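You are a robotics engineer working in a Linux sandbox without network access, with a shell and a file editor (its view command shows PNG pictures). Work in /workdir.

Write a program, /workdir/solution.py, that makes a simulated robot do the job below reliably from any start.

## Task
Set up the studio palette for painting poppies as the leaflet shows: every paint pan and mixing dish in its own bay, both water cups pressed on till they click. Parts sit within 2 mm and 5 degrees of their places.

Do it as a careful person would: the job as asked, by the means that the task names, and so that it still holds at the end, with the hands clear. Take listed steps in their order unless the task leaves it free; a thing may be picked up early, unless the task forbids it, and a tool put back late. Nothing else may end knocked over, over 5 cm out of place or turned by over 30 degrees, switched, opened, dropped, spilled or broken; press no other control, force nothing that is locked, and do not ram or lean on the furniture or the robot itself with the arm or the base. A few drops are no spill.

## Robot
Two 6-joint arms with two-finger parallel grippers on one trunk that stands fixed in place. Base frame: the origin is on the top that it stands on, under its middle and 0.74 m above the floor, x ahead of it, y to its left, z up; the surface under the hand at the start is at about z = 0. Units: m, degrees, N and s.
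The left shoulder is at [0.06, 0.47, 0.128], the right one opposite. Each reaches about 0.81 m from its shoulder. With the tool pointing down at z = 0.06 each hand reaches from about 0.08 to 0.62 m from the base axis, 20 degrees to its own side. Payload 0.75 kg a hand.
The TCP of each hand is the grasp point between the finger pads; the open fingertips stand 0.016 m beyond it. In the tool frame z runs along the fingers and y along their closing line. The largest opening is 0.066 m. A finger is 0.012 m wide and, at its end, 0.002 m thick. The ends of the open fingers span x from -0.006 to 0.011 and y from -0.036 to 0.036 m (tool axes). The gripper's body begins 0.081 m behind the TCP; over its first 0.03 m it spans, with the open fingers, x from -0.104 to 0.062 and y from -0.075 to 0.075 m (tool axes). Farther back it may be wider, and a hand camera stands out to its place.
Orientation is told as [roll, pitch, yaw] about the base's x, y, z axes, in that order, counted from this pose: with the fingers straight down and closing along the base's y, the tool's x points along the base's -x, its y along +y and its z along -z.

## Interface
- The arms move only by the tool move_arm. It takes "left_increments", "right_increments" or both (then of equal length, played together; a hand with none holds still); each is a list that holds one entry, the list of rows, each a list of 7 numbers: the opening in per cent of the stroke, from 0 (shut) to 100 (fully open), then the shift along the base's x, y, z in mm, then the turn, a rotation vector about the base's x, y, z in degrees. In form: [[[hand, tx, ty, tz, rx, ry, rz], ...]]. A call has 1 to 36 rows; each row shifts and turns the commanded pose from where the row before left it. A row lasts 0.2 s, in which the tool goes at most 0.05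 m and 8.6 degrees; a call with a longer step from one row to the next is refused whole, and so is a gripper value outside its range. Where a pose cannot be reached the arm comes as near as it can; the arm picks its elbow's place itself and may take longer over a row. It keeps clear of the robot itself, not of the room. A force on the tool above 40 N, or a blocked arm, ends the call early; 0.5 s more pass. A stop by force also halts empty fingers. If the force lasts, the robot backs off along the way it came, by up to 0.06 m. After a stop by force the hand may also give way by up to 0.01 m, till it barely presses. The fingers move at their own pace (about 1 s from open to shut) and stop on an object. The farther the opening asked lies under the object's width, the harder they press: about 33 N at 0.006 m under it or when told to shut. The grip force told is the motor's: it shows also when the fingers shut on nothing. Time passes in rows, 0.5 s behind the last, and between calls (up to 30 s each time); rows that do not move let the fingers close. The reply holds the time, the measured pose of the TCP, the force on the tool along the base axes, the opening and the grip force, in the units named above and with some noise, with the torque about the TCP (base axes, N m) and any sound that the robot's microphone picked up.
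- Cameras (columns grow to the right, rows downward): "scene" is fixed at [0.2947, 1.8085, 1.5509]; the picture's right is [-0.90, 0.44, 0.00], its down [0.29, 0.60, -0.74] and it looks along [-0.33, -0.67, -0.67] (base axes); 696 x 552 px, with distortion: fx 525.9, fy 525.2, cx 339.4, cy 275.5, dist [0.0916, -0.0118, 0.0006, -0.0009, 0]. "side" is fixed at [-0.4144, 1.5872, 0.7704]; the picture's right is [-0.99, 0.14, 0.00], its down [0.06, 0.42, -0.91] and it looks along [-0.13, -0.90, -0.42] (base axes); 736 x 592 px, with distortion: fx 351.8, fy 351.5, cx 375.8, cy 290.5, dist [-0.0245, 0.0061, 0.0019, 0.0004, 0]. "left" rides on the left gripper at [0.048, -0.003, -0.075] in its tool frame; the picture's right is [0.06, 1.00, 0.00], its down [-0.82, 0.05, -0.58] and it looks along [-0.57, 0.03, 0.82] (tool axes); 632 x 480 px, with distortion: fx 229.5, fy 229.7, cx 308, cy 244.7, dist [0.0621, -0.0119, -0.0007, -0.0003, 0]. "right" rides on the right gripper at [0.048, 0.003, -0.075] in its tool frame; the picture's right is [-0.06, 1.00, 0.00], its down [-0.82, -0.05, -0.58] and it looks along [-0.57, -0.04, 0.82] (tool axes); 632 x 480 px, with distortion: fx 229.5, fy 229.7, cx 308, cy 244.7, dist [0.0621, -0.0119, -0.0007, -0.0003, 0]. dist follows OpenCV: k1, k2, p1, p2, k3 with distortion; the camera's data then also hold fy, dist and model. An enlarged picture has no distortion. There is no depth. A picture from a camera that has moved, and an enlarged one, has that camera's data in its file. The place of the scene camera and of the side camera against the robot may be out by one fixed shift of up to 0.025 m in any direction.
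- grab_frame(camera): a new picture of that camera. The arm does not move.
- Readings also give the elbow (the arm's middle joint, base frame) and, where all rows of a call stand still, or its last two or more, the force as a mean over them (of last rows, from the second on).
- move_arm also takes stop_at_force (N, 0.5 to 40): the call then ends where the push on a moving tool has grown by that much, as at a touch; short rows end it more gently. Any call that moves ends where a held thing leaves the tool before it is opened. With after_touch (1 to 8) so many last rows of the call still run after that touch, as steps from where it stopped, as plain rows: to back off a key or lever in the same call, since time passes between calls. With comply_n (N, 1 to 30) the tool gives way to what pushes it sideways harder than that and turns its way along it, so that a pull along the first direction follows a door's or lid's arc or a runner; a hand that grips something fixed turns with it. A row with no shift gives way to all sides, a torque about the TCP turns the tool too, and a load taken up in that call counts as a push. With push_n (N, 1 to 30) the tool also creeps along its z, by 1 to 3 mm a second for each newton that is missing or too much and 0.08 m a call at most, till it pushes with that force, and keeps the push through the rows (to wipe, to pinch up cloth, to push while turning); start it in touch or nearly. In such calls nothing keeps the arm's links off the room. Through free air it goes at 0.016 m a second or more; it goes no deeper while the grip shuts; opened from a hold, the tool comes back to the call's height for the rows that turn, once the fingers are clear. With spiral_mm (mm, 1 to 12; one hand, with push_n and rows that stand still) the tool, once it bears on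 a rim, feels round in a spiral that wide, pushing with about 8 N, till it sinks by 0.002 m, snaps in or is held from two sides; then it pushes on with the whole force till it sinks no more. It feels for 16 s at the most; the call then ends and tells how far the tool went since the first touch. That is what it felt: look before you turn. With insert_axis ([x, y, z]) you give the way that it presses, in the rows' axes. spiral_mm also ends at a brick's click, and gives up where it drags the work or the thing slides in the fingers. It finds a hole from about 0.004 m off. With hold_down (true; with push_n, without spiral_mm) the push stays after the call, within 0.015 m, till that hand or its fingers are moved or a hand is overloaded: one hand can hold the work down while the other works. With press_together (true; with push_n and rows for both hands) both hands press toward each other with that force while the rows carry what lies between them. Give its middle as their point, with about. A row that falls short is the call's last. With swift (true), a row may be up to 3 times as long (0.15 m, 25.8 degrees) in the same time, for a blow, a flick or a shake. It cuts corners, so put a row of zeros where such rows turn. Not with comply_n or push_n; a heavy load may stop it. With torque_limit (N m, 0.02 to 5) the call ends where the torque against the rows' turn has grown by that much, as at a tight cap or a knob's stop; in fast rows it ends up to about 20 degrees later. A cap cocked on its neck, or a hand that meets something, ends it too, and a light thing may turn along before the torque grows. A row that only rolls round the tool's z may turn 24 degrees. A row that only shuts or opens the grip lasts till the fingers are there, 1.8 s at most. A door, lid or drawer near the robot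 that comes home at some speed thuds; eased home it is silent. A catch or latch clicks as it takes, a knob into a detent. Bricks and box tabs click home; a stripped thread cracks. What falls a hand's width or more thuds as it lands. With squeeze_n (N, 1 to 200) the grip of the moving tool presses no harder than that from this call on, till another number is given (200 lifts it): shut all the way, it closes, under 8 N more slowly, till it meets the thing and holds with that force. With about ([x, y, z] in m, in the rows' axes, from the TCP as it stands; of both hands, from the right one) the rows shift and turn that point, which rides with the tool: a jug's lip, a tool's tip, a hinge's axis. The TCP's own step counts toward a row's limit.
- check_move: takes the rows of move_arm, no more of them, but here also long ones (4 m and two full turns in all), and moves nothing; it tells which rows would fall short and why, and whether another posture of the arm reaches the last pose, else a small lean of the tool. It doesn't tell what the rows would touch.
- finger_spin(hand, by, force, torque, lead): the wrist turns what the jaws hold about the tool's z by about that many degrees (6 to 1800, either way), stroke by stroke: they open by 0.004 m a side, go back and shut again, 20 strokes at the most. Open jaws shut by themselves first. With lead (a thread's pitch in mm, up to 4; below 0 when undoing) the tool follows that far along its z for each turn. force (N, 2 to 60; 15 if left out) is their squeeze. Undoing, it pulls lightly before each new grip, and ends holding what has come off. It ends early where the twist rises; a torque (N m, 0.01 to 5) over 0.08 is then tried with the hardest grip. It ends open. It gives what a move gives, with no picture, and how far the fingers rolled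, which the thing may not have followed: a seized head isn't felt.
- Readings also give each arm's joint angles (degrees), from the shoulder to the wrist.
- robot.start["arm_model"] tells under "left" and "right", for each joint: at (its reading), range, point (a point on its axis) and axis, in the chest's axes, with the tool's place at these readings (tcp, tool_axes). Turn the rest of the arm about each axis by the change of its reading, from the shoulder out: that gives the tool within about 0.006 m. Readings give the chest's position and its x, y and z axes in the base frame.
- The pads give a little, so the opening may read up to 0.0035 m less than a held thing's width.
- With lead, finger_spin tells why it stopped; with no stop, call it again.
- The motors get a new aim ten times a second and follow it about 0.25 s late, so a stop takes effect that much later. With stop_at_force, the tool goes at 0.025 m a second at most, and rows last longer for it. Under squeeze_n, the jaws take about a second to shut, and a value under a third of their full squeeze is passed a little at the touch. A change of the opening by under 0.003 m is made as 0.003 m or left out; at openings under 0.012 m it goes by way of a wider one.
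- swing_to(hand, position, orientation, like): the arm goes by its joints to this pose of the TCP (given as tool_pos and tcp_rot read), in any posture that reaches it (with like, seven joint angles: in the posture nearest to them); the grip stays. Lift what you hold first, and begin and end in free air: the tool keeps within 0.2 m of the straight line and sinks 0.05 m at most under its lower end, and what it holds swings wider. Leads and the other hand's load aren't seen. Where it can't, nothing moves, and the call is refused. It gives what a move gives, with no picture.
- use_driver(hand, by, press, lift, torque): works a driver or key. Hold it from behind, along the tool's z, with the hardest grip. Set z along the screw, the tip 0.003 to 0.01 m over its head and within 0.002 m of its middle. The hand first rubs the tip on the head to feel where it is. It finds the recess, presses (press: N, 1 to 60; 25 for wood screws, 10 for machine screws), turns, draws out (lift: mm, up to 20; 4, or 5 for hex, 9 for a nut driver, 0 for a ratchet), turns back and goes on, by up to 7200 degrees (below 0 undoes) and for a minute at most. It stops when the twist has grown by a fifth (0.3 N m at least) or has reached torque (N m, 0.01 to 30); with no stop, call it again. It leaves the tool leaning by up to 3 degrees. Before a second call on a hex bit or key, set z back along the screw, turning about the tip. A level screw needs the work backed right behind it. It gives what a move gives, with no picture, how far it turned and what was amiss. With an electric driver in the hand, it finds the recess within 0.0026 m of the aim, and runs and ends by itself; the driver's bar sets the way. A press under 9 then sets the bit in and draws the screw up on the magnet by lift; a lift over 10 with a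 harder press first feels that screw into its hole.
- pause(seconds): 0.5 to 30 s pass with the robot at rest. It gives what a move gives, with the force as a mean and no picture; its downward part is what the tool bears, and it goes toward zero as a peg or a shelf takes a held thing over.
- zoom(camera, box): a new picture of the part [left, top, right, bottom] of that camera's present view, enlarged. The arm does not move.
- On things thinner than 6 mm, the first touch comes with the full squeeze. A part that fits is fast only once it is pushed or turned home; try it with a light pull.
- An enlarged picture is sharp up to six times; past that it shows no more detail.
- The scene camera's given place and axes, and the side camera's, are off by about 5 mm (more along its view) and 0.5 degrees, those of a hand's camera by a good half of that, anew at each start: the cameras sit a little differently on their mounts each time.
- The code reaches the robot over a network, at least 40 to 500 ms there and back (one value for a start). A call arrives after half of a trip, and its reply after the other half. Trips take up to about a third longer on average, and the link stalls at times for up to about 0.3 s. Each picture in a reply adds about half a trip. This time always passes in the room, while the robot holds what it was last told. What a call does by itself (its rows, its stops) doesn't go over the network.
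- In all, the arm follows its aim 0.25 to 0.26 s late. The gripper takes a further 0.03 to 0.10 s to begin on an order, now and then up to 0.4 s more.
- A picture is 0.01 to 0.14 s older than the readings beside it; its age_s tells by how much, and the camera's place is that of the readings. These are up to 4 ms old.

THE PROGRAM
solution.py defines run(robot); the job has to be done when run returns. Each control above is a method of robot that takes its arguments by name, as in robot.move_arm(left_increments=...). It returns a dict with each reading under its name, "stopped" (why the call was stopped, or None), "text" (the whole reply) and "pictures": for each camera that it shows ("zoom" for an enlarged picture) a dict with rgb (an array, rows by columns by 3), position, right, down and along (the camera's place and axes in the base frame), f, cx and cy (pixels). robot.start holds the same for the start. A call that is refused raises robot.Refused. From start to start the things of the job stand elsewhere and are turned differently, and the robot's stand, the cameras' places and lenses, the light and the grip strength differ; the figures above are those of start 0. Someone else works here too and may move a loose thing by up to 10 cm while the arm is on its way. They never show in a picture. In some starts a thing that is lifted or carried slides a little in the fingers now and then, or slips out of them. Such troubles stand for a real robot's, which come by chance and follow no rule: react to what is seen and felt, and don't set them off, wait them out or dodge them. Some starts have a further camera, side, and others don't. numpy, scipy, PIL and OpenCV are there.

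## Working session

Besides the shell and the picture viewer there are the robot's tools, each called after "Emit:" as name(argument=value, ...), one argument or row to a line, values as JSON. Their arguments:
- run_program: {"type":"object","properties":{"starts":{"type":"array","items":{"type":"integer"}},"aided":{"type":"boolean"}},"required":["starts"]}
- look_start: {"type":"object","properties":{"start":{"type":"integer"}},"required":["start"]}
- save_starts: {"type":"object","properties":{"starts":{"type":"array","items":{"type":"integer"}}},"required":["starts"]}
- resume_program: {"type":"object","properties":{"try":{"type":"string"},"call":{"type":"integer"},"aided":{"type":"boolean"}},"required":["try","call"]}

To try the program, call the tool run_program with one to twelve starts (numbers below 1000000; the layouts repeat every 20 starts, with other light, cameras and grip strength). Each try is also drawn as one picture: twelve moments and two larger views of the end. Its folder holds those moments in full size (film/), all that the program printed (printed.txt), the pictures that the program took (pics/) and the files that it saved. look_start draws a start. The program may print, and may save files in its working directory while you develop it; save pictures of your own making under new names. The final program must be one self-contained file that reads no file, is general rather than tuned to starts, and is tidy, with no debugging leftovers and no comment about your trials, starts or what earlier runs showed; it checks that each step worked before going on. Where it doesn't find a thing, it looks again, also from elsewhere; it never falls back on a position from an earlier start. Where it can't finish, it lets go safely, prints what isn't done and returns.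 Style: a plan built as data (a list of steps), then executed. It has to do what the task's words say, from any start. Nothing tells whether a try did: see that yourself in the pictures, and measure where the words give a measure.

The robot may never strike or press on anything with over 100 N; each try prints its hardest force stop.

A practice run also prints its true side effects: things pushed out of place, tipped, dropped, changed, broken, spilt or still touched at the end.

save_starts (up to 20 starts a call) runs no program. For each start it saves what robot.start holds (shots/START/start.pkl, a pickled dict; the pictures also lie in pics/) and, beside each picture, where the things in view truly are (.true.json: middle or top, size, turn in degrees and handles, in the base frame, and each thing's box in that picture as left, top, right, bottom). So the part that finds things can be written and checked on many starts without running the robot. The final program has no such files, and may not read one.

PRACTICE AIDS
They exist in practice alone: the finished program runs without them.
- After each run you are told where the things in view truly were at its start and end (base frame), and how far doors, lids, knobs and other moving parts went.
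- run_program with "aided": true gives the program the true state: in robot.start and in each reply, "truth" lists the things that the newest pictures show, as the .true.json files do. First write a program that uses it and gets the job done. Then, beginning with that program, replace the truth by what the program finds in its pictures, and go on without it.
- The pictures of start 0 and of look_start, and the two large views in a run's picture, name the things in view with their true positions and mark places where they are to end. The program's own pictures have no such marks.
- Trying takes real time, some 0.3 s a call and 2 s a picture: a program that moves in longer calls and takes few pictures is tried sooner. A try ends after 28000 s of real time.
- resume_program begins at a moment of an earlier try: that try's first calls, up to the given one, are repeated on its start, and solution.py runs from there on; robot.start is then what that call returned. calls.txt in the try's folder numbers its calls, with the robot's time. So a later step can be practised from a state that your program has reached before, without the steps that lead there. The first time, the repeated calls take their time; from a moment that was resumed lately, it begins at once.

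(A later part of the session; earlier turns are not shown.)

```bash
cd /workdir && cat dev/p1_geom.py dev/p2_vision.py
```

```text
import contextlib
import copy
import functools
import itertools
import math

import cv2
import numpy as np
from scipy import ndimage
from scipy.optimize import least_squares, linear_sum_assignment
from scipy.spatial.transform import Rotation

MM = 0.001
DEG = math.pi / 180


# ---------------------------------------------------------------- poses and kinematics

def frame(turn=np.eye(3), place=(0, 0, 0)):
    pose = np.eye(4)
    pose[:3, :3], pose[:3, 3] = turn, place
    return pose


def shift(x=0.0, y=0.0, z=0.0):
    return frame(place=(x, y, z))


def rx(angle):
    c, s = math.cos(angle), math.sin(angle)
    return np.array([[1, 0, 0], [0, c, -s], [0, s, c]])


def ry(angle):
    c, s = math.cos(angle), math.sin(angle)
    return np.array([[c, 0, s], [0, 1, 0], [-s, 0, c]])


def rz(angle):
    c, s = math.cos(angle), math.sin(angle)
    return np.array([[c, -s, 0], [s, c, 0], [0, 0, 1]])


def level(x, y, yaw, z=0.0):
    return frame(rz(yaw), (x, y, z))


def flat(pose, z=0.0):
    return level(pose[0, 3], pose[1, 3], yaw_of(pose), z)


def inverse(pose):
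    return frame(pose[:3, :3].T, -pose[:3, :3].T @ pose[:3, 3])


def apply(pose, points):
    return np.asarray(points) @ pose[:3, :3].T + pose[:3, 3]


def from_vector(vector):
    return frame(Rotation.from_rotvec(vector[3:]).as_matrix(), vector[:3])


def to_vector(pose):
    return np.r_[pose[:3, 3], Rotation.from_matrix(pose[:3, :3]).as_rotvec()]


def yaw_of(pose):
    return math.atan2(pose[1, 0], pose[0, 0])


def lean_of(pose):
    return math.acos(min(1.0, pose[2, 2]))


def wrap(angle, period=2 * math.pi):
    return (angle + period / 2) % period - period / 2


def apart(a, b):
    """Distance of two poses across the table."""
    return math.hypot(a[0, 3] - b[0, 3], a[1, 3] - b[1, 3])


def between(a, b, step, turn):
    """Poses along the straight way from a (left out) to b."""
    way = b[:3, 3] - a[:3, 3]
    spin = Rotation.from_matrix(b[:3, :3] @ a[:3, :3].T).as_rotvec()
    count = max(1, math.ceil(np.linalg.norm(way) / step), math.ceil(np.linalg.norm(spin) / turn))
    return [frame(Rotation.from_rotvec(spin * k / count).as_matrix() @ a[:3, :3], a[:3, 3] + way * k / count)
            for k in range(1, count + 1)]


DOWN = np.diag([-1.0, 1.0, -1.0])


def facing(yaw, tilt=0.0, roll=0.0):
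    """Tool axes with the camera looking along yaw, and the fingertips swung that way by tilt."""
    return rz(yaw) @ ry(-tilt) @ rx(roll) @ DOWN


SHOULDER = {"left": np.array([0.06, 0.47, 0.128]), "right": np.array([0.06, -0.47, 0.128])}
UPPER_ARM, FOREARM, WRIST_TO_TCP = np.array([0.05955, 0.0, 0.3]), 0.3, 0.1997


def skeleton(side, q):
    """Elbow, wrist and tool pose at the joint angles q."""
    upper = rz(q[0]) @ ry(q[1])
    elbow = SHOULDER[side] + upper @ UPPER_ARM
    fore = upper @ ry(q[2])
    wrist = elbow + FOREARM * fore[:, 2]
    hand = fore @ rz(q[3]) @ ry(q[4]) @ rz(q[5])
    return elbow, wrist, frame(hand, wrist + WRIST_TO_TCP * hand[:, 2])


def tool_at(side, q):
    return skeleton(side, q)[2]


def joints_for(side, pose):
    """Joint angles, elbow up, for a tool pose; the arm is taken as stretched where the pose is too far."""
    wrist = pose[:3, 3] - WRIST_TO_TCP * pose[:3, 2] - SHOULDER[side]
    out = math.hypot(wrist[0], wrist[1])
    upper, span = math.hypot(UPPER_ARM[0], UPPER_ARM[2]), math.hypot(out, wrist[2])
    line, kink = math.atan2(out, wrist[2]), math.atan2(UPPER_ARM[0], UPPER_ARM[2])
    first = line - math.acos(min(1.0, (upper ** 2 + span ** 2 - FOREARM ** 2) / (2 * upper * span)))
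    second = line + math.acos(max(-1.0, min(1.0, (FOREARM ** 2 + span ** 2 - upper ** 2) / (2 * FOREARM * span))))
    waist = math.atan2(wrist[1], wrist[0])
    hand = (rz(waist) @ ry(second)).T @ pose[:3, :3]
    return np.array([waist, first - kink, second - first + kink, math.atan2(hand[1, 2], hand[0, 2]),
                     math.acos(max(-1.0, min(1.0, hand[2, 2]))), math.atan2(hand[2, 1], -hand[2, 0])])


# ---------------------------------------------------------------- pictures

FAINT, FEWEST = 0.012, 12
NUDGES = [from_vector(1e-5 * axis) for axis in np.eye(6)]


class View:
    """One picture of a hand camera, with the best estimate of where the camera was."""

    def __init__(self, picture, masked=True):
        self.rgb = picture["rgb"]
        self.height, self.width = self.rgb.shape[:2]
        self.focal = np.array([picture["f"], picture.get("fy", picture["f"])])
        self.centre = np.array([picture["cx"], picture["cy"]])
        self.dist = np.array(picture.get("dist", np.zeros(5)), float)
        u, _, v = np.linalg.svd(np.array([picture["right"], picture["down"], picture["along"]]).T)
        self.told = frame(u @ v, picture["position"])
        self.pose = self.told
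        self.tool = self.joints = self.tint = None
        self.light = np.log(self.rgb.mean(2, dtype=np.float32) + 8)
        self.clear = ~robot_in(self.rgb) if masked else np.ones(self.light.shape, bool)

    @property
    def colour(self):
        return np.log(self.rgb.astype(np.float32) + 8)

    def pixels(self, points):
        return self.project(apply(inverse(self.pose), points))

    def project(self, local):
        depth = np.maximum(local[..., 2], 1e-3)
        x, y = np.clip(local[..., 0] / depth, -2, 2), np.clip(local[..., 1] / depth, -2, 2)
        k1, k2, p1, p2 = self.dist[:4]
        r2 = x * x + y * y
        bend = 1 + k1 * np.minimum(r2, 4) + k2 * np.minimum(r2, 4) ** 2
        bent = np.stack([x * bend + 2 * p1 * x * y + p2 * (r2 + 2 * x * x),
                         y * bend + p1 * (r2 + 2 * y * y) + 2 * p2 * x * y], -1)
        return np.where(local[..., 2:] > 1e-3, bent * self.focal + self.centre, -1e4)

    def shows(self, pixels, border=4):
        """Which of these pixels lie in the picture and are not hidden by the robot."""
        seen = ((pixels[..., 0] >= border) & (pixels[..., 0] < self.width - border - 1)
                & (pixels[..., 1] >= border) & (pixels[..., 1] < self.height - border - 1))
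        seen[seen] = self.clear[pixels[seen][:, 1].astype(int), pixels[seen][:, 0].astype(int)]
        return seen

    def without(self, solids):
        """The same view, with what lies behind the solids with these corners taken as hidden."""
        view, mask = copy.copy(self), np.zeros(self.clear.shape, np.uint8)
        for corners in solids:
            if apply(inverse(self.pose), corners)[:, 2].min() > 0.005:
                cv2.fillConvexPoly(mask, cv2.convexHull(self.pixels(corners).round().astype(np.int32)), 1)
        view.clear = self.clear & (cv2.dilate(mask, np.ones((7, 7), np.uint8)) == 0)
        return view

    def scale_at(self, point):
        """Pixels to the metre at that point."""
        return self.focal[0] / max(0.02, apply(inverse(self.pose), point)[2])

    def flatten(self, image, plane, half, step):
        """The image as seen from straight above the plane (rows along its y), and where it is valid."""
        xs, ys = (np.arange(-round(h / step), round(h / step) + 1) * step for h in half)
        grid = np.stack([*np.meshgrid(xs, ys), np.zeros((len(ys), len(xs)))], -1)
        pixels = self.pixels(apply(plane, grid)).astype(np.float32)
        blur = 0.4 * step * self.scale_at(plane[:3, 3])
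        if blur > 0.5:
            image = cv2.GaussianBlur(image, (0, 0), min(blur, 8))
        return sample(image, pixels), self.shows(pixels, 1)


def robot_in(rgb):
    """The black areas that reach in from the picture's border."""
    soft = cv2.GaussianBlur(rgb.astype(np.float32), (0, 0), 1.5)
    black = (soft.max(2) < 0.36 * np.percentile(soft.max(2), 90)) & (np.ptp(soft, axis=2) < 0.45 * soft.max(2))
    rest = ndimage.binary_fill_holes(~ndimage.binary_opening(black, np.ones((5, 5))))
    return cv2.dilate((~rest).astype(np.uint8), np.ones((9, 9), np.uint8)) > 0


def hue(colour):
    """The part of a logarithmic colour that shadows leave alone."""
    return colour - colour.mean(-1, keepdims=True)


def sample(image, pixels):
    pixels = pixels.astype(np.float32)
    return cv2.remap(image, pixels[..., 0], pixels[..., 1], cv2.INTER_LINEAR, borderMode=cv2.BORDER_REPLICATE)


class Outline:
    """Points on level edges of a thing, each with the direction in which the picture gets brighter.

    Points marked as ridges lie on thin bright lines instead.
    """

    def __init__(self, points, normals, ridges=False):
        self.points, self.normals = np.array(points, float), np.array(normals, float)
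        self.ridges = np.broadcast_to(ridges, len(self.points))

    def __add__(self, other):
        return Outline(np.r_[self.points, other.points], np.r_[self.normals, other.normals],
                       np.r_[self.ridges, other.ridges])

    def only(self, keep):
        return Outline(self.points[keep], self.normals[keep], self.ridges[keep])

    def averted(self, eye):
        """Which points have their bright side turned away from the eye."""
        return ((eye - self.points) * self.normals).sum(1) < 0

    def moved(self, pose):
        return Outline(apply(pose, self.points), self.normals @ pose[:3, :3].T, self.ridges)

    def cells(self, step):
        return math.ceil(np.linalg.norm(self.points[:, :2], axis=1).max() / step) + 1


def rectangle(size, z, step, trim, centre=(0.0, 0.0), outward=1, ridge=False):
    points, normals = [], []
    for axis, sign in itertools.product((0, 1), (1, -1)):
        reach = size[1 - axis] / 2 - trim
        for along in np.linspace(-reach, reach, int(2 * reach / step) + 1):
            point, normal = np.array([*centre, z]), np.zeros(3)
            point[axis] += sign * size[axis] / 2
            point[1 - axis] += along
            normal[axis] = sign * outward
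            points.append(point)
            normals.append(normal)
    return Outline(points, normals, ridge)


def circle(radius, z, count, centre=(0.0, 0.0), outward=1):
    angles = np.arange(count) * 2 * math.pi / count
    normals = np.stack([np.cos(angles), np.sin(angles), np.zeros(count)], 1)
    return Outline(normals * radius + [*centre, z], normals * outward)


def edge_offsets(image, pixels, across, reach, ridges, width):
    """Along each direction, the offset and strength of the best rise, or of the best ridge of that width."""
    spare = math.ceil(reach + 3 + 2 * width * ridges.any())
    offsets = np.arange(-spare, spare + 0.1, 0.5)
    lines = pixels[:, None] + offsets[None, :, None] * across[:, None]
    along = np.stack([-across[:, 1], across[:, 0]], 1)[:, None]
    profile = sum(sample(image, lines + k * along) for k in (-2, -1, 0, 1, 2)) / 5
    response, sigma = 2 * ndimage.gaussian_filter1d(profile, 1.8, axis=1, order=1), max(2.0, width)
    response[ridges] = -ndimage.gaussian_filter1d(profile[ridges], sigma, axis=1, order=2, truncate=5) * sigma ** 2
    inside = np.abs(offsets) <= reach + 0.5
    response, offsets = response[:, inside], offsets[inside]
    best = np.argmax(response * np.exp(-0.5 * (offsets / reach) ** 2), 1).clip(1, len(offsets) - 2)
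    before, peak, after = (response[np.arange(len(best)), best + k] for k in (-1, 0, 1))
    return offsets[best] + np.clip(0.25 * (before - after) / np.minimum(before - 2 * peak + after, -1e-9), -0.5, 0.5), peak


class Fit:
    """A pose found in a picture: how many outline points were in view and which share of them it met."""

    def __init__(self, pose, count=0, share=0.0):
        self.pose, self.count, self.share = pose, count, share


class Edges:
    """The edges that an image shows within reach of an outline at that pose."""

    def __init__(self, view, image, outline, pose, reach):
        self.view, self.camera, scale = view, inverse(view.pose), view.scale_at(pose[:3, 3])
        reach = max(1.5, reach * scale)
        pixels, ahead, aside = (view.project(apply(self.camera @ pose, outline.points + extra))
                                for extra in (0, 1e-4 * outline.normals, 1e-4 * np.cross([0, 0, 1], outline.normals)))
        seen = view.shows(pixels)
        self.points = outline.points[seen]
        if len(self.points) < FEWEST:
            return
        pixels, ahead, aside = pixels[seen], ahead[seen] - pixels[seen], aside[seen] - pixels[seen]
        across = np.stack([aside[:, 1], -aside[:, 0]], 1) / (np.linalg.norm(aside, axis=1, keepdims=True) + 1e-12)
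        self.across = across * np.sign((across * ahead).sum(1))[:, None]
        offsets, strength = edge_offsets(image, pixels, self.across, reach, outline.ridges[seen], 1.5 * MM * scale)
        self.pixels, self.strong = pixels + offsets[:, None] * self.across, strength > FAINT
        self.noise, self.near = max(0.4, 0.12 * MM * scale, reach / 4), max(0.8, 0.35 * MM * scale)

    def misses(self, pose):
        return ((self.view.project(apply(self.camera @ pose, self.points)) - self.pixels) * self.across).sum(1)

    def pull(self, pose):
        """The normal equations for a small change of the pose."""
        miss = self.misses(pose)
        slope = np.stack([(self.misses(pose @ nudge) - miss) / 1e-5 for nudge in NUDGES])
        weight = self.strong / (self.noise ** 2 + miss ** 2) * min(1.0, 60 / len(miss))
        return (slope * weight) @ np.c_[slope.T, miss]


def track(sights, pose, slack, reaches):
    """Pull an outline onto the edges in (view, image, outline) sights; slack limits each of the six coordinates."""
    expected, stiffness = pose, np.diag(np.array(slack, float) ** -2)
    for reach in reaches:
        found = [edges for edges in (Edges(*sight, pose, reach) for sight in sights) if len(edges.points) >= FEWEST]
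        if not found:
            return Fit(pose)
        for _ in range(3):
            pull = sum(edges.pull(pose) for edges in found)
            stray = stiffness @ to_vector(inverse(expected) @ pose)
            pose = pose @ from_vector(-np.linalg.solve(pull[:, :6] + stiffness, pull[:, 6] + stray))
    met = np.concatenate([(np.abs(edges.misses(pose)) < edges.near) & edges.strong for edges in found])
    return Fit(pose, len(met), met.mean())


def slopes(flat, valid, soft):
    """Directions of the edges in a flattened image; strong edges count no more than clear ones."""
    flat = cv2.GaussianBlur(flat, (0, 0), 0.8)
    slope = np.stack([cv2.Sobel(flat, cv2.CV_32F, 1, 0), cv2.Sobel(flat, cv2.CV_32F, 0, 1)], -1) / 8
    return slope / (np.linalg.norm(slope, axis=2, keepdims=True) + soft) * valid[..., None]


def matches(flat, valid, outline, step, turns, keep):
    """Where in a flattened image the outline meets most edges: (share met, level pose about the image's middle)."""
    field, cells = slopes(flat, valid, 0.03).astype(np.float32), outline.cells(step)
    best, turn = -1, 0
    for angle in turns:
        stamp = np.zeros((2 * cells + 1, 2 * cells + 1, 2), np.float32)
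        spots = np.round(outline.points @ rz(angle).T / step).astype(int) + cells
        np.add.at(stamp, (spots[:, 1], spots[:, 0]), (outline.normals @ rz(angle).T)[:, :2])
        score = cv2.matchTemplate(field, stamp, cv2.TM_CCORR) / len(spots)
        best, turn = np.maximum(best, score), np.where(score > best, angle, turn)
    peaks = np.argwhere(best == ndimage.maximum_filter(best, 7))
    return [(best[row, column], level((column - best.shape[1] // 2) * step, (row - best.shape[0] // 2) * step,
                                      turn[row, column]))
            for row, column in peaks[np.argsort(-best[tuple(peaks.T)])[:keep]]]


def search(view, image, outline, around, half, step, turns, keep):
    """The poses within half of around, turned by one of turns, at which the outline best meets the picture."""
    plane = around @ shift(z=outline.points[:, 2].mean())
    flat, valid = view.flatten(image, plane, [h + outline.cells(step) * step for h in half], step)
    return [around @ pose for _, pose in matches(flat, valid, outline, step, turns, keep)]
```

```bash
cd /workdir && cat dev/p3_things.py dev/p4_arm.py
```

```text
# ---------------------------------------------------------------- the palette and its parts

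PALETTE_SIZE, PALETTE_TOP, BAY_FLOOR = (0.246, 0.176), 0.013, 0.007
PEG_RADIUS, PEG_TOP = 0.006, 0.020
AFAR = 0.22
LOOSE = [0.05, 0.05, 0.05, 0.2, 0.2, 0.2]
LYING = [0.02, 0.02, 0.5 * MM, 0.15 * DEG, 0.15 * DEG, 0.2]
FALLEN = [0.01, 0.01, 0.01, 0.25, 0.25, 0.2]
LEANS = [frame(turn(angle * DEG)) for turn, angle in ((rx, 0), (rx, 22), (rx, -22), (ry, 22), (ry, -22))]


def paleness(view):
    return np.exp(-np.ptp(cv2.GaussianBlur(view.colour, (0, 0), 0.6) - view.tint, axis=2)).astype(np.float32)


class Part:
    """A loose part. Its origin is the middle of its underside; place is where that goes on the palette."""

    floor, tip, play, squeeze = BAY_FLOOR, 8.5 * MM, 1.8 * MM, 25

    def __init__(self, name, place, colour):
        self.name, self.place, self.colour = name, place, np.array(colour)
        self.pose, self.on_palette = None, self.seat(np.eye(4))
        self.sure = self.seated = self.clicked = False
        self.misses = []
        self.radius = np.linalg.norm(self.footprint()[0])

    def seat(self, palette):
        return palette @ shift(*self.place, self.floor)

    def top(self, pose):
        return apply(pose, [0, 0, self.size[2]])

    def alike(self, pose):
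        """The poses in which it looks the same."""
        return [pose @ level(0, 0, turn * DEG) for turn in range(0, 360, self.period)]

    def images(self, view):
        return [view.light]

    def socket(self):
        """The edges of its empty place on the palette."""
        return rectangle(np.add(self.size[:2], MM), PALETTE_TOP, 3 * MM, 1.5 * MM, self.place)

    def footprint(self):
        return np.array([[1, 1, 0], [1, -1, 0], [-1, -1, 0], [-1, 1, 0]]) * self.size / 2

    def corners(self, pose):
        return apply(pose, np.r_[self.footprint(), self.footprint() + [0, 0, self.size[2]]])

    def fit(self, views, guesses, slack, reaches):
        """The best fit of its outlines from these first guesses."""
        layers = [self.images(view) for view in views]

        def sights(guess):
            return [(view, *pair) for view, images in zip(views, layers)
                    for pair in zip(images, self.outlines(apply(inverse(guess), view.pose[:3, 3])))]

        return max((track(sights(guess), guess, slack, reaches) for guess in guesses), key=lambda fit: fit.share)

    def spot(self, view, near, slack):
        guesses = search(view, self.images(view)[0], self.rim, near, (0.014, 0.014), 0.7 * MM, self.askew, 3)
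        return self.fit([view], [near, *guesses], slack, [1.5 * MM, MM, 0.5 * MM])

    def find(self, view, near):
        """Where it lies on the same plane as near, if that is within a finger's width of it."""
        fit = self.spot(view, near, LYING)
        found, eye = inverse(near) @ fit.pose, apply(inverse(near), view.pose[:3, 3])
        top = eye + (self.top(found) - eye) * (eye[2] - self.size[2]) / (eye[2] - self.top(found)[2])
        return Fit(near @ level(top[0], top[1], yaw_of(found)), fit.count, fit.share)

    def measure(self, views, near):
        """Where it lies, how high and how it leans, if its top is about where that of near is."""
        top, down = level(*self.top(near)[:2], yaw_of(near), self.top(near)[2]), shift(z=-self.size[2])
        return self.fit(views, [near, *(top @ lean @ down for lean in LEANS)], FALLEN, [4 * MM, 3 * MM, 2 * MM, MM, 0.6 * MM])

    def rests(self, pose, seat):
        """Whether it is down in its seat; if it is not, an edge of it is up on the rim or on the peg."""
        off = inverse(seat) @ pose
        return (np.linalg.norm(self.top(off)[:2]) < 6 * MM and abs(wrap(yaw_of(off), self.period * DEG)) < 10 * DEG
                and apply(off, self.footprint())[:, 2].max() < 3.8 * MM)


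class Pan(Part):
    size, turns, period, dip = (0.026, 0.036, 0.016), (0, 90), 180, 2.8 * MM
    rim, askew = rectangle((0.0228, 0.0328), 0.0161, MM, 2.5 * MM), np.arange(-15, 16, 3) * DEG

    def images(self, view):
        return [view.light if np.linalg.norm(hue(self.colour)) < 0.1 else paleness(view)]

    def outlines(self, eye):
        """The paint lies a little lower than the rim, which hides its near edges."""
        edges = self.rim.only(slice(None))
        edges.points[edges.averted(eye), 2] -= 0.6 * MM
        return [edges]


class Dish(Part):
    size, turns, period, dip = (0.082, 0.056, 0.016), (0, 180), 360, 4.2 * MM
    rim = (rectangle((0.077, 0.051), 0.0155, 1.5 * MM, 5 * MM)
           + rectangle((0.081, 0.055), 0.0155, 1.5 * MM, 6 * MM, outward=-1))
    askew = np.arange(-9, 10, 1.5) * DEG

    def __init__(self, name, place, colour, dividers=()):
        super().__init__(name, place, colour)
        self.walls = [-0.036, *dividers, 0.036]

    def outlines(self, eye):
        """As much of the bright floor as the walls leave in sight, and the rim.

        From afar the rim is a line; from close by it is a band, whose edge against a wall that shows is sharper.
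        """
        rim = rectangle((0.079, 0.053), 0.0154, 1.5 * MM, 5 * MM, ridge=True)
        if np.linalg.norm(eye) < AFAR:
            wall = rectangle((0.0774, 0.0512), 0.0158, 1.5 * MM, 5 * MM)
            rim = wall.only(wall.averted(eye)) + rim.only(~rim.averted(eye))
        floor = rectangle((0.0704, 0.0443), 0.0043, 1.5 * MM, 2 * MM, outward=-1)
        over = floor.points + (eye - floor.points) * 0.012 / (eye[2] - 0.0043)
        seen = np.digitize(over[:, 0], self.walls) == np.digitize(floor.points[:, 0], self.walls)
        return [rim + floor.only(seen & (np.abs(over[:, 1]) < 0.023))]


class Cup(Part):
    size, turns, period = (0.042, 0.042, 0.038), (0,), 15
    floor, tip, play, squeeze = PALETTE_TOP, 16 * MM, 2.5 * MM, 200
    rim, askew = circle(0.0184, 0.0372, 90), [0.0]

    def images(self, view):
        return [view.colour[..., 2].copy(), view.colour[..., 0].copy()]

    def outlines(self, eye):
        """The mouth shows in the blue; from close by, the far side of the rim and the near wall show in the red."""
        if np.linalg.norm(eye) > AFAR:
            return [circle(0.0182, 0.0378, 90)]
        rim, wall = circle(0.021, 0.0372, 90), circle(0.0208, 0.0065, 90)
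        toward = rim.normals @ eye
        return [self.rim, rim.only(toward < -0.35 * math.hypot(eye[0], eye[1])) + wall.only(toward > 0.027)]

    def find(self, view, near):
        """Where it stands, and how high, which the size of its mouth tells."""
        return self.spot(view, near, [0.02, 0.02, 2 * MM, 1e-4, 1e-4, 1e-4])

    def socket(self):
        return circle(PEG_RADIUS, PEG_TOP, 24, self.place)

    def footprint(self):
        return circle(self.size[0] / 2, 0, 16).points


def palette_outline(parts):
    outline = rectangle(PALETTE_SIZE, PALETTE_TOP, 3 * MM, 12 * MM, outward=-1)
    return sum((part.socket() for part in parts if not part.seated), outline)


def paint_outlines(view, parts, palette):
    """The edges of the paint in the seated pans, in the palette's frame."""
    return [part.outlines(apply(inverse(palette @ part.on_palette), view.pose[:3, 3]))[0].only(slice(0, None, 3))
            .moved(part.on_palette) for part in parts if part.seated and isinstance(part, Pan)]


def palette_sights(view, parts, palette):
    """What shows where the palette is: its own edges, where no part hides them, and the paint in its pans."""
    solids = [part.corners(part.seat(palette) if part.seated else part.pose) for part in parts if part.seated or part.sure]
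    sights, paints = [(view.without(solids), view.light, palette_outline(parts))], paint_outlines(view, parts, palette)
    return sights + [(view, paleness(view), sum(paints[1:], paints[0]))] if paints else sights


def find_palette(view, parts, around, half, turns):
    """The palette as the camera sees it, without trusting the camera's pose."""
    outline = sum(paint_outlines(view, parts, around), palette_outline(parts))
    fits = [track([(view, view.light, outline)], guess, LOOSE, [6 * MM, 5 * MM, 4 * MM, 3 * MM, 2 * MM, MM])
            for guess in search(view, view.light, outline, around, half, 3 * MM, turns, 12)]
    return max(fits, key=lambda fit: fit.count * (fit.share - 0.5))


def leaflet_parts():
    """The parts in the leaflet's order; colours are logarithms of red, green and blue against the table's."""
    plain = [[0.10, -0.03, -0.07], [0.10, 0.01, -0.11], [0.07, 0.03, -0.10]]
    divided = [[-0.05, -0.01, 0.06], [0.07, 0.03, -0.10], [0.02, -0.02, 0.00]]
    return [Pan("scarlet pan", (-0.099, 0.062), (0.22, -0.95, -1.09)),
            Pan("rose pan", (-0.063, 0.062), (0.24, -0.53, -0.15)),
            Pan("sienna pan", (-0.027, 0.062), (-0.38, -0.90, -1.26)),
            Pan("orange pan", (0.009, 0.062), (0.29, -0.35, -1.45)),
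            Pan("lemon pan", (0.045, 0.062), (0.28, 0.14, -2.04)),
            Pan("grey pan", (-0.099, -0.062), (-0.60, -0.62, -0.61)),
            Pan("ultramarine pan", (-0.063, -0.062), (-1.09, -0.88, -0.06)),
            Pan("turquoise pan", (-0.027, -0.062), (-1.18, -0.09, -0.06)),
            Pan("sap green pan", (0.009, -0.062), (-0.81, -0.28, -1.09)),
            Pan("violet pan", (0.045, -0.062), (-0.48, -1.01, -0.20)),
            Dish("plain dish", (-0.0715, 0.0), plain),
            Dish("divided dish", (0.0175, 0.0), divided, dividers=(-0.0125, 0.0125)),
            Cup("first water cup", (0.095, 0.04), (-1.18, -0.93, -0.71)),
            Cup("second water cup", (0.095, -0.04), (-1.18, -0.93, -0.71))]

# ---------------------------------------------------------------- an arm

STROKE = 0.066
SIGHT = np.array([-math.sin(8 * DEG), 0, math.cos(8 * DEG)])
STIFFNESS = np.array([100, 230, 300, 78, 37, 10])
SAG = np.array([0, 2.1, 1.55, 8, 5, 0]) * DEG
FRICTION = np.array([0.11, 0, 0, 0.2, 0.21, 0.19]) * DEG
LOADED_FRICTION = np.array([0, 1.54, 1.36, 0, 0, 0]) * DEG
PACE = np.array([3.5, 2, 3, 7, 7, 7]) * DEG
LOADS = (8, 13, 18, 22, 26, 30, 34)


class Trouble(Exception):
    """A step did not work."""


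def paced(path):
    """The path of joint angles, without its start, in steps that the joints follow closely."""
    return [q for a, b in zip(path, path[1:])
            for q in np.linspace(a, b, 1 + max(1, math.ceil(np.max(np.abs(b - a) / PACE))))[1:]]


class Arm:
    """One arm, commanded in true poses: it makes up for its joints' errors and for their friction."""

    def __init__(self, robot, side):
        self.robot, self.side = robot, side
        self.errors = np.zeros(6)
        self.base, self.mount = np.eye(4), np.eye(4)
        self.sense = self.pushed = self.stuck = np.zeros(6)
        self.learnt = np.zeros((2, 6))
        self.opening, self.tint, self.heard = STROKE, np.zeros(3), ""
        self.read(robot.start)
        self.aim, self.astray = self.reading, True
        self.camera = inverse(self.reading) @ View(robot.start["pictures"][side]).told

    def read(self, reply):
        self.reply = reply
        turn = Rotation.from_euler("xyz", reply[self.side + "_tcp_rot"], degrees=True).as_matrix() @ DOWN
        self.reading = frame(turn, reply[self.side + "_tool_pos"])
        self.joints = joints_for(self.side, self.reading)
        self.width = reply[self.side + "_gripper_width"]
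        self.heard += str(reply.get("heard") or "")

    @property
    def pose(self):
        return self.tool(self.joints)

    @property
    def clicked(self):
        return "snap" in self.heard or "click" in self.heard

    def tool(self, q):
        """Where the tool truly is when the joints read q."""
        return self.base @ tool_at(self.side, q + self.errors)

    def solve(self, pose):
        """What the joints read when the tool truly is at that pose."""
        return joints_for(self.side, inverse(self.base) @ pose) - self.errors

    def send(self, aims, **options):
        """Play these commanded poses, one to a row. A call that ends early or short leaves the aim astray."""
        rows = []
        for aim in aims:
            for pose in between(self.aim, aim, 0.049, 8.4 * DEG):
                way = np.round((pose[:3, 3] - self.aim[:3, 3]) / MM, 1)
                spin = np.round(Rotation.from_matrix(pose[:3, :3] @ self.aim[:3, :3].T).as_rotvec(degrees=True), 1)
                self.aim = frame(Rotation.from_rotvec(spin, degrees=True).as_matrix() @ self.aim[:3, :3],
                                 self.aim[:3, 3] + way * MM)
                rows.append([round(100 * self.opening / STROKE, 1), *way.tolist(), *spin.tolist()])
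        for first in range(0, len(rows), 36):
            self.read(self.robot.move_arm(**{self.side + "_increments": [rows[first:first + 36]]}, **options))
            if self.reply["stopped"] or any("out of reach" in key for key in self.reply):
                self.astray, self.sense, self.stuck = True, np.zeros(6), np.zeros(6)
                self.aim = tool_at(self.side, self.joints + self.lead(self.joints))
                raise Trouble(self.reply["stopped"] or "the arm fell short")

    def levers(self, q):
        """For each joint, the lever of the arm's weight and that of a downward push of the tool."""
        def heights(angles):
            elbow, wrist, tool = skeleton(self.side, angles + self.errors)
            return np.array([0.3 * elbow[2] + 0.7 * wrist[2] + 0.3 * tool[2, 3], tool[2, 3]])

        return np.transpose([(heights(q) - heights(q + 1e-4 * axis)) / 1e-4 for axis in np.eye(6)])

    def lead(self, q):
        """How far ahead each joint must be told to go, for its sag and its friction."""
        weight = self.levers(q)[0]
        return (self.sense * (FRICTION + LOADED_FRICTION * np.abs(weight)) - SAG * weight
                + (self.learnt * [1 + self.sense, 1 - self.sense]).sum(0) / 2)

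    def push(self, load):
        """Bear straight down with that force on what the tool rests on."""
        q, lever = self.joints, self.levers(self.joints)[1]
        self.sense, self.stuck = np.clip(lever / 0.05, -1, 1), np.zeros(6)
        self.send([tool_at(self.side, q + self.lead(q) + load * lever / STIFFNESS)] * 4)

    def press(self):
        """Bear down harder and harder, till something clicks or the robot stops, and ease off."""
        with contextlib.suppress(Trouble):
            for load in LOADS:
                if not self.clicked:
                    self.push(load)
            self.push(0)

    def follow(self, path, rest=2, touching=False):
        """Run through joint readings. A move that touches nothing teaches how the joints lag."""
        start = last = self.joints
        aims, stuck = [], self.stuck
        for q in paced([start, *path]):
            self.sense, last = np.clip(self.sense + (q - last) / (0.08 * DEG), -1, 1), q
            stuck = stuck * (np.abs(self.sense) == 1) * (self.sense * self.pushed > 0)
            extra = stuck * np.exp(-(np.abs(q - start) / (0.8 * DEG)) ** 2)
            aims.append(tool_at(self.side, q + self.lead(q) + extra))
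        self.send(aims + aims[-1:] * rest)
        miss = np.clip(last - self.joints + extra, -0.6 * DEG, 0.6 * DEG) * (np.abs(self.sense) == 1)
        miss *= not (touching or self.astray)
        lesson = 0.2 * miss * (np.abs(self.joints - start) > 0.5 * DEG)
        self.learnt += lesson * [self.sense > 0, self.sense < 0]
        self.stuck, self.pushed = miss - lesson, self.sense

    def settle(self, pose, across, upward, tries=6):
        """Nudge the joints till the tool is that near to the pose. Tells whether it got there."""
        for left in reversed(range(tries + 1)):
            off = (self.pose - pose)[:3, 3]
            if math.hypot(off[0], off[1]) < across and abs(off[2]) < upward:
                return True
            if left:
                self.follow([self.solve(shift(z=np.clip(off[2], -upward / 2, upward / 2)) @ pose)], rest=1)
        return False

    def line(self, *poses, step=0.03, **options):
        path, last = [], self.pose
        for pose in poses:
            path += [self.solve(part) for part in between(last, pose, step, 200 * step * DEG)]
            last = pose
        self.follow(path, **options)

    def sweep(self, pose):
        """Go to a pose with all joints turning evenly."""
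        self.follow([self.solve(pose)])

    def swing(self, pose):
        """Go to a pose by the robot's own means, after which its commanded pose is known."""
        angles = Rotation.from_matrix(pose[:3, :3] @ DOWN).as_euler("xyz", degrees=True)
        self.read(self.robot.swing_to(hand=self.side, position=pose[:3, 3].tolist(), orientation=angles.tolist(),
                                      like=list(self.reply[self.side + "_joint angles"])))
        if self.reply["stopped"]:
            self.aim = self.reading
            raise Trouble(self.reply["stopped"])
        self.aim, self.astray = pose, False

    def regain(self):
        """In free air: make sure of the commanded pose, if it has gone astray."""
        if self.astray:
            with contextlib.suppress(self.robot.Refused):
                self.swing(self.aim)

    def fingers(self, opening, **options):
        self.opening = min(STROKE, opening)
        self.send([self.aim] * 4, **options)

    def look(self, box=None):
        reply = (self.robot.grab_frame(camera=self.side) if box is None
                 else self.robot.zoom(camera=self.side, box=[float(edge) for edge in box]))
        view = View(reply["pictures"][self.side if box is None else "zoom"], masked=box is None)
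        view.joints = joints_for(self.side, view.told @ inverse(self.camera))
        return self.place(view)

    def place(self, view):
        view.tool, view.tint = self.tool(view.joints), self.tint
        view.pose = view.tool @ self.camera @ self.mount
        return view

    def look_at(self, point, radius):
        """An enlarged picture that holds everything within radius of the point."""
        lens = self.robot.start["pictures"][self.side]
        height, width = lens["rgb"].shape[:2]
        local = apply(inverse(self.pose @ self.camera @ self.mount), point)
        local[2] = max(local[2], 0.02)
        middle = local[:2] / local[2] * lens["f"] + [lens["cx"], lens["cy"]]
        tall = np.clip(radius * lens["f"] * np.linalg.norm(local) / local[2] ** 2, height / 10, height / 2.4)
        half = np.array([tall * width / height, tall])
        middle = np.clip(middle, half, [width, height] - half)
        return self.look([*(middle - half), *(middle + half)])

    def calibrate(self, sights, palette):
        """Fit the arm's stand, joint errors and camera mount to (joint readings, palette in the camera) pairs.

        Gives the palette's pose anew, and each pair's misfit.
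        """
        spread = np.r_[np.array([6, 6, 3]) * MM, np.array([0.3, 0.3, 1.5, 0.5, 0.5, 3, 3, 3]) * DEG,
                       [4 * MM] * 3, [0.3 * DEG] * 3, 0.05, 0.05, 0.15]
        foot = shift(*SHOULDER[self.side])

        def unpack(z):
            x = z * spread
            return (foot @ from_vector(x[:6]) @ inverse(foot), np.r_[0, x[6:11]], from_vector(x[11:17]),
                    palette @ level(*x[17:]))

        def misfit(z):
            base, errors, mount, lying = unpack(z)
            rows = [z]
            for q, seen in sights:
                miss = inverse(lying) @ base @ tool_at(self.side, q + errors) @ self.camera @ mount @ seen
                rows.append(to_vector(miss) / ([0.25 * MM] * 3 + [0.06 * DEG] * 3))
            return np.concatenate(rows)

        result = least_squares(misfit, least_squares(misfit, np.zeros(20)).x, loss="soft_l1", f_scale=2, max_nfev=20)
        self.base, self.errors, self.mount, lying = unpack(result.x)
        return lying, np.abs(result.fun[20:].reshape(-1, 6)).max(1)


def aimed(wrist, target, yaw, aside, camera):
    """The tool pose with that wrist point whose camera has the target in its free field, aside of the middle."""
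    sight, turn = rx(aside) @ SIGHT, facing(yaw)
    for _ in range(8):
        pose = frame(turn, wrist + WRIST_TO_TCP * turn[:, 2])
        way = target - (pose @ camera)[:3, 3]
        turn = Rotation.from_rotvec(0.6 * np.cross(turn @ sight, way / np.linalg.norm(way))).as_matrix() @ turn
    return frame(turn, wrist + WRIST_TO_TCP * turn[:, 2])


def eyeing(eye, target, yaw, camera):
    """The tool pose that puts the camera at eye, with the target in its free field."""
    turn = Rotation.align_vectors([target - eye], [facing(yaw) @ SIGHT])[0].as_matrix() @ facing(yaw)
    return frame(turn, eye - turn @ camera[:3, 3])
```

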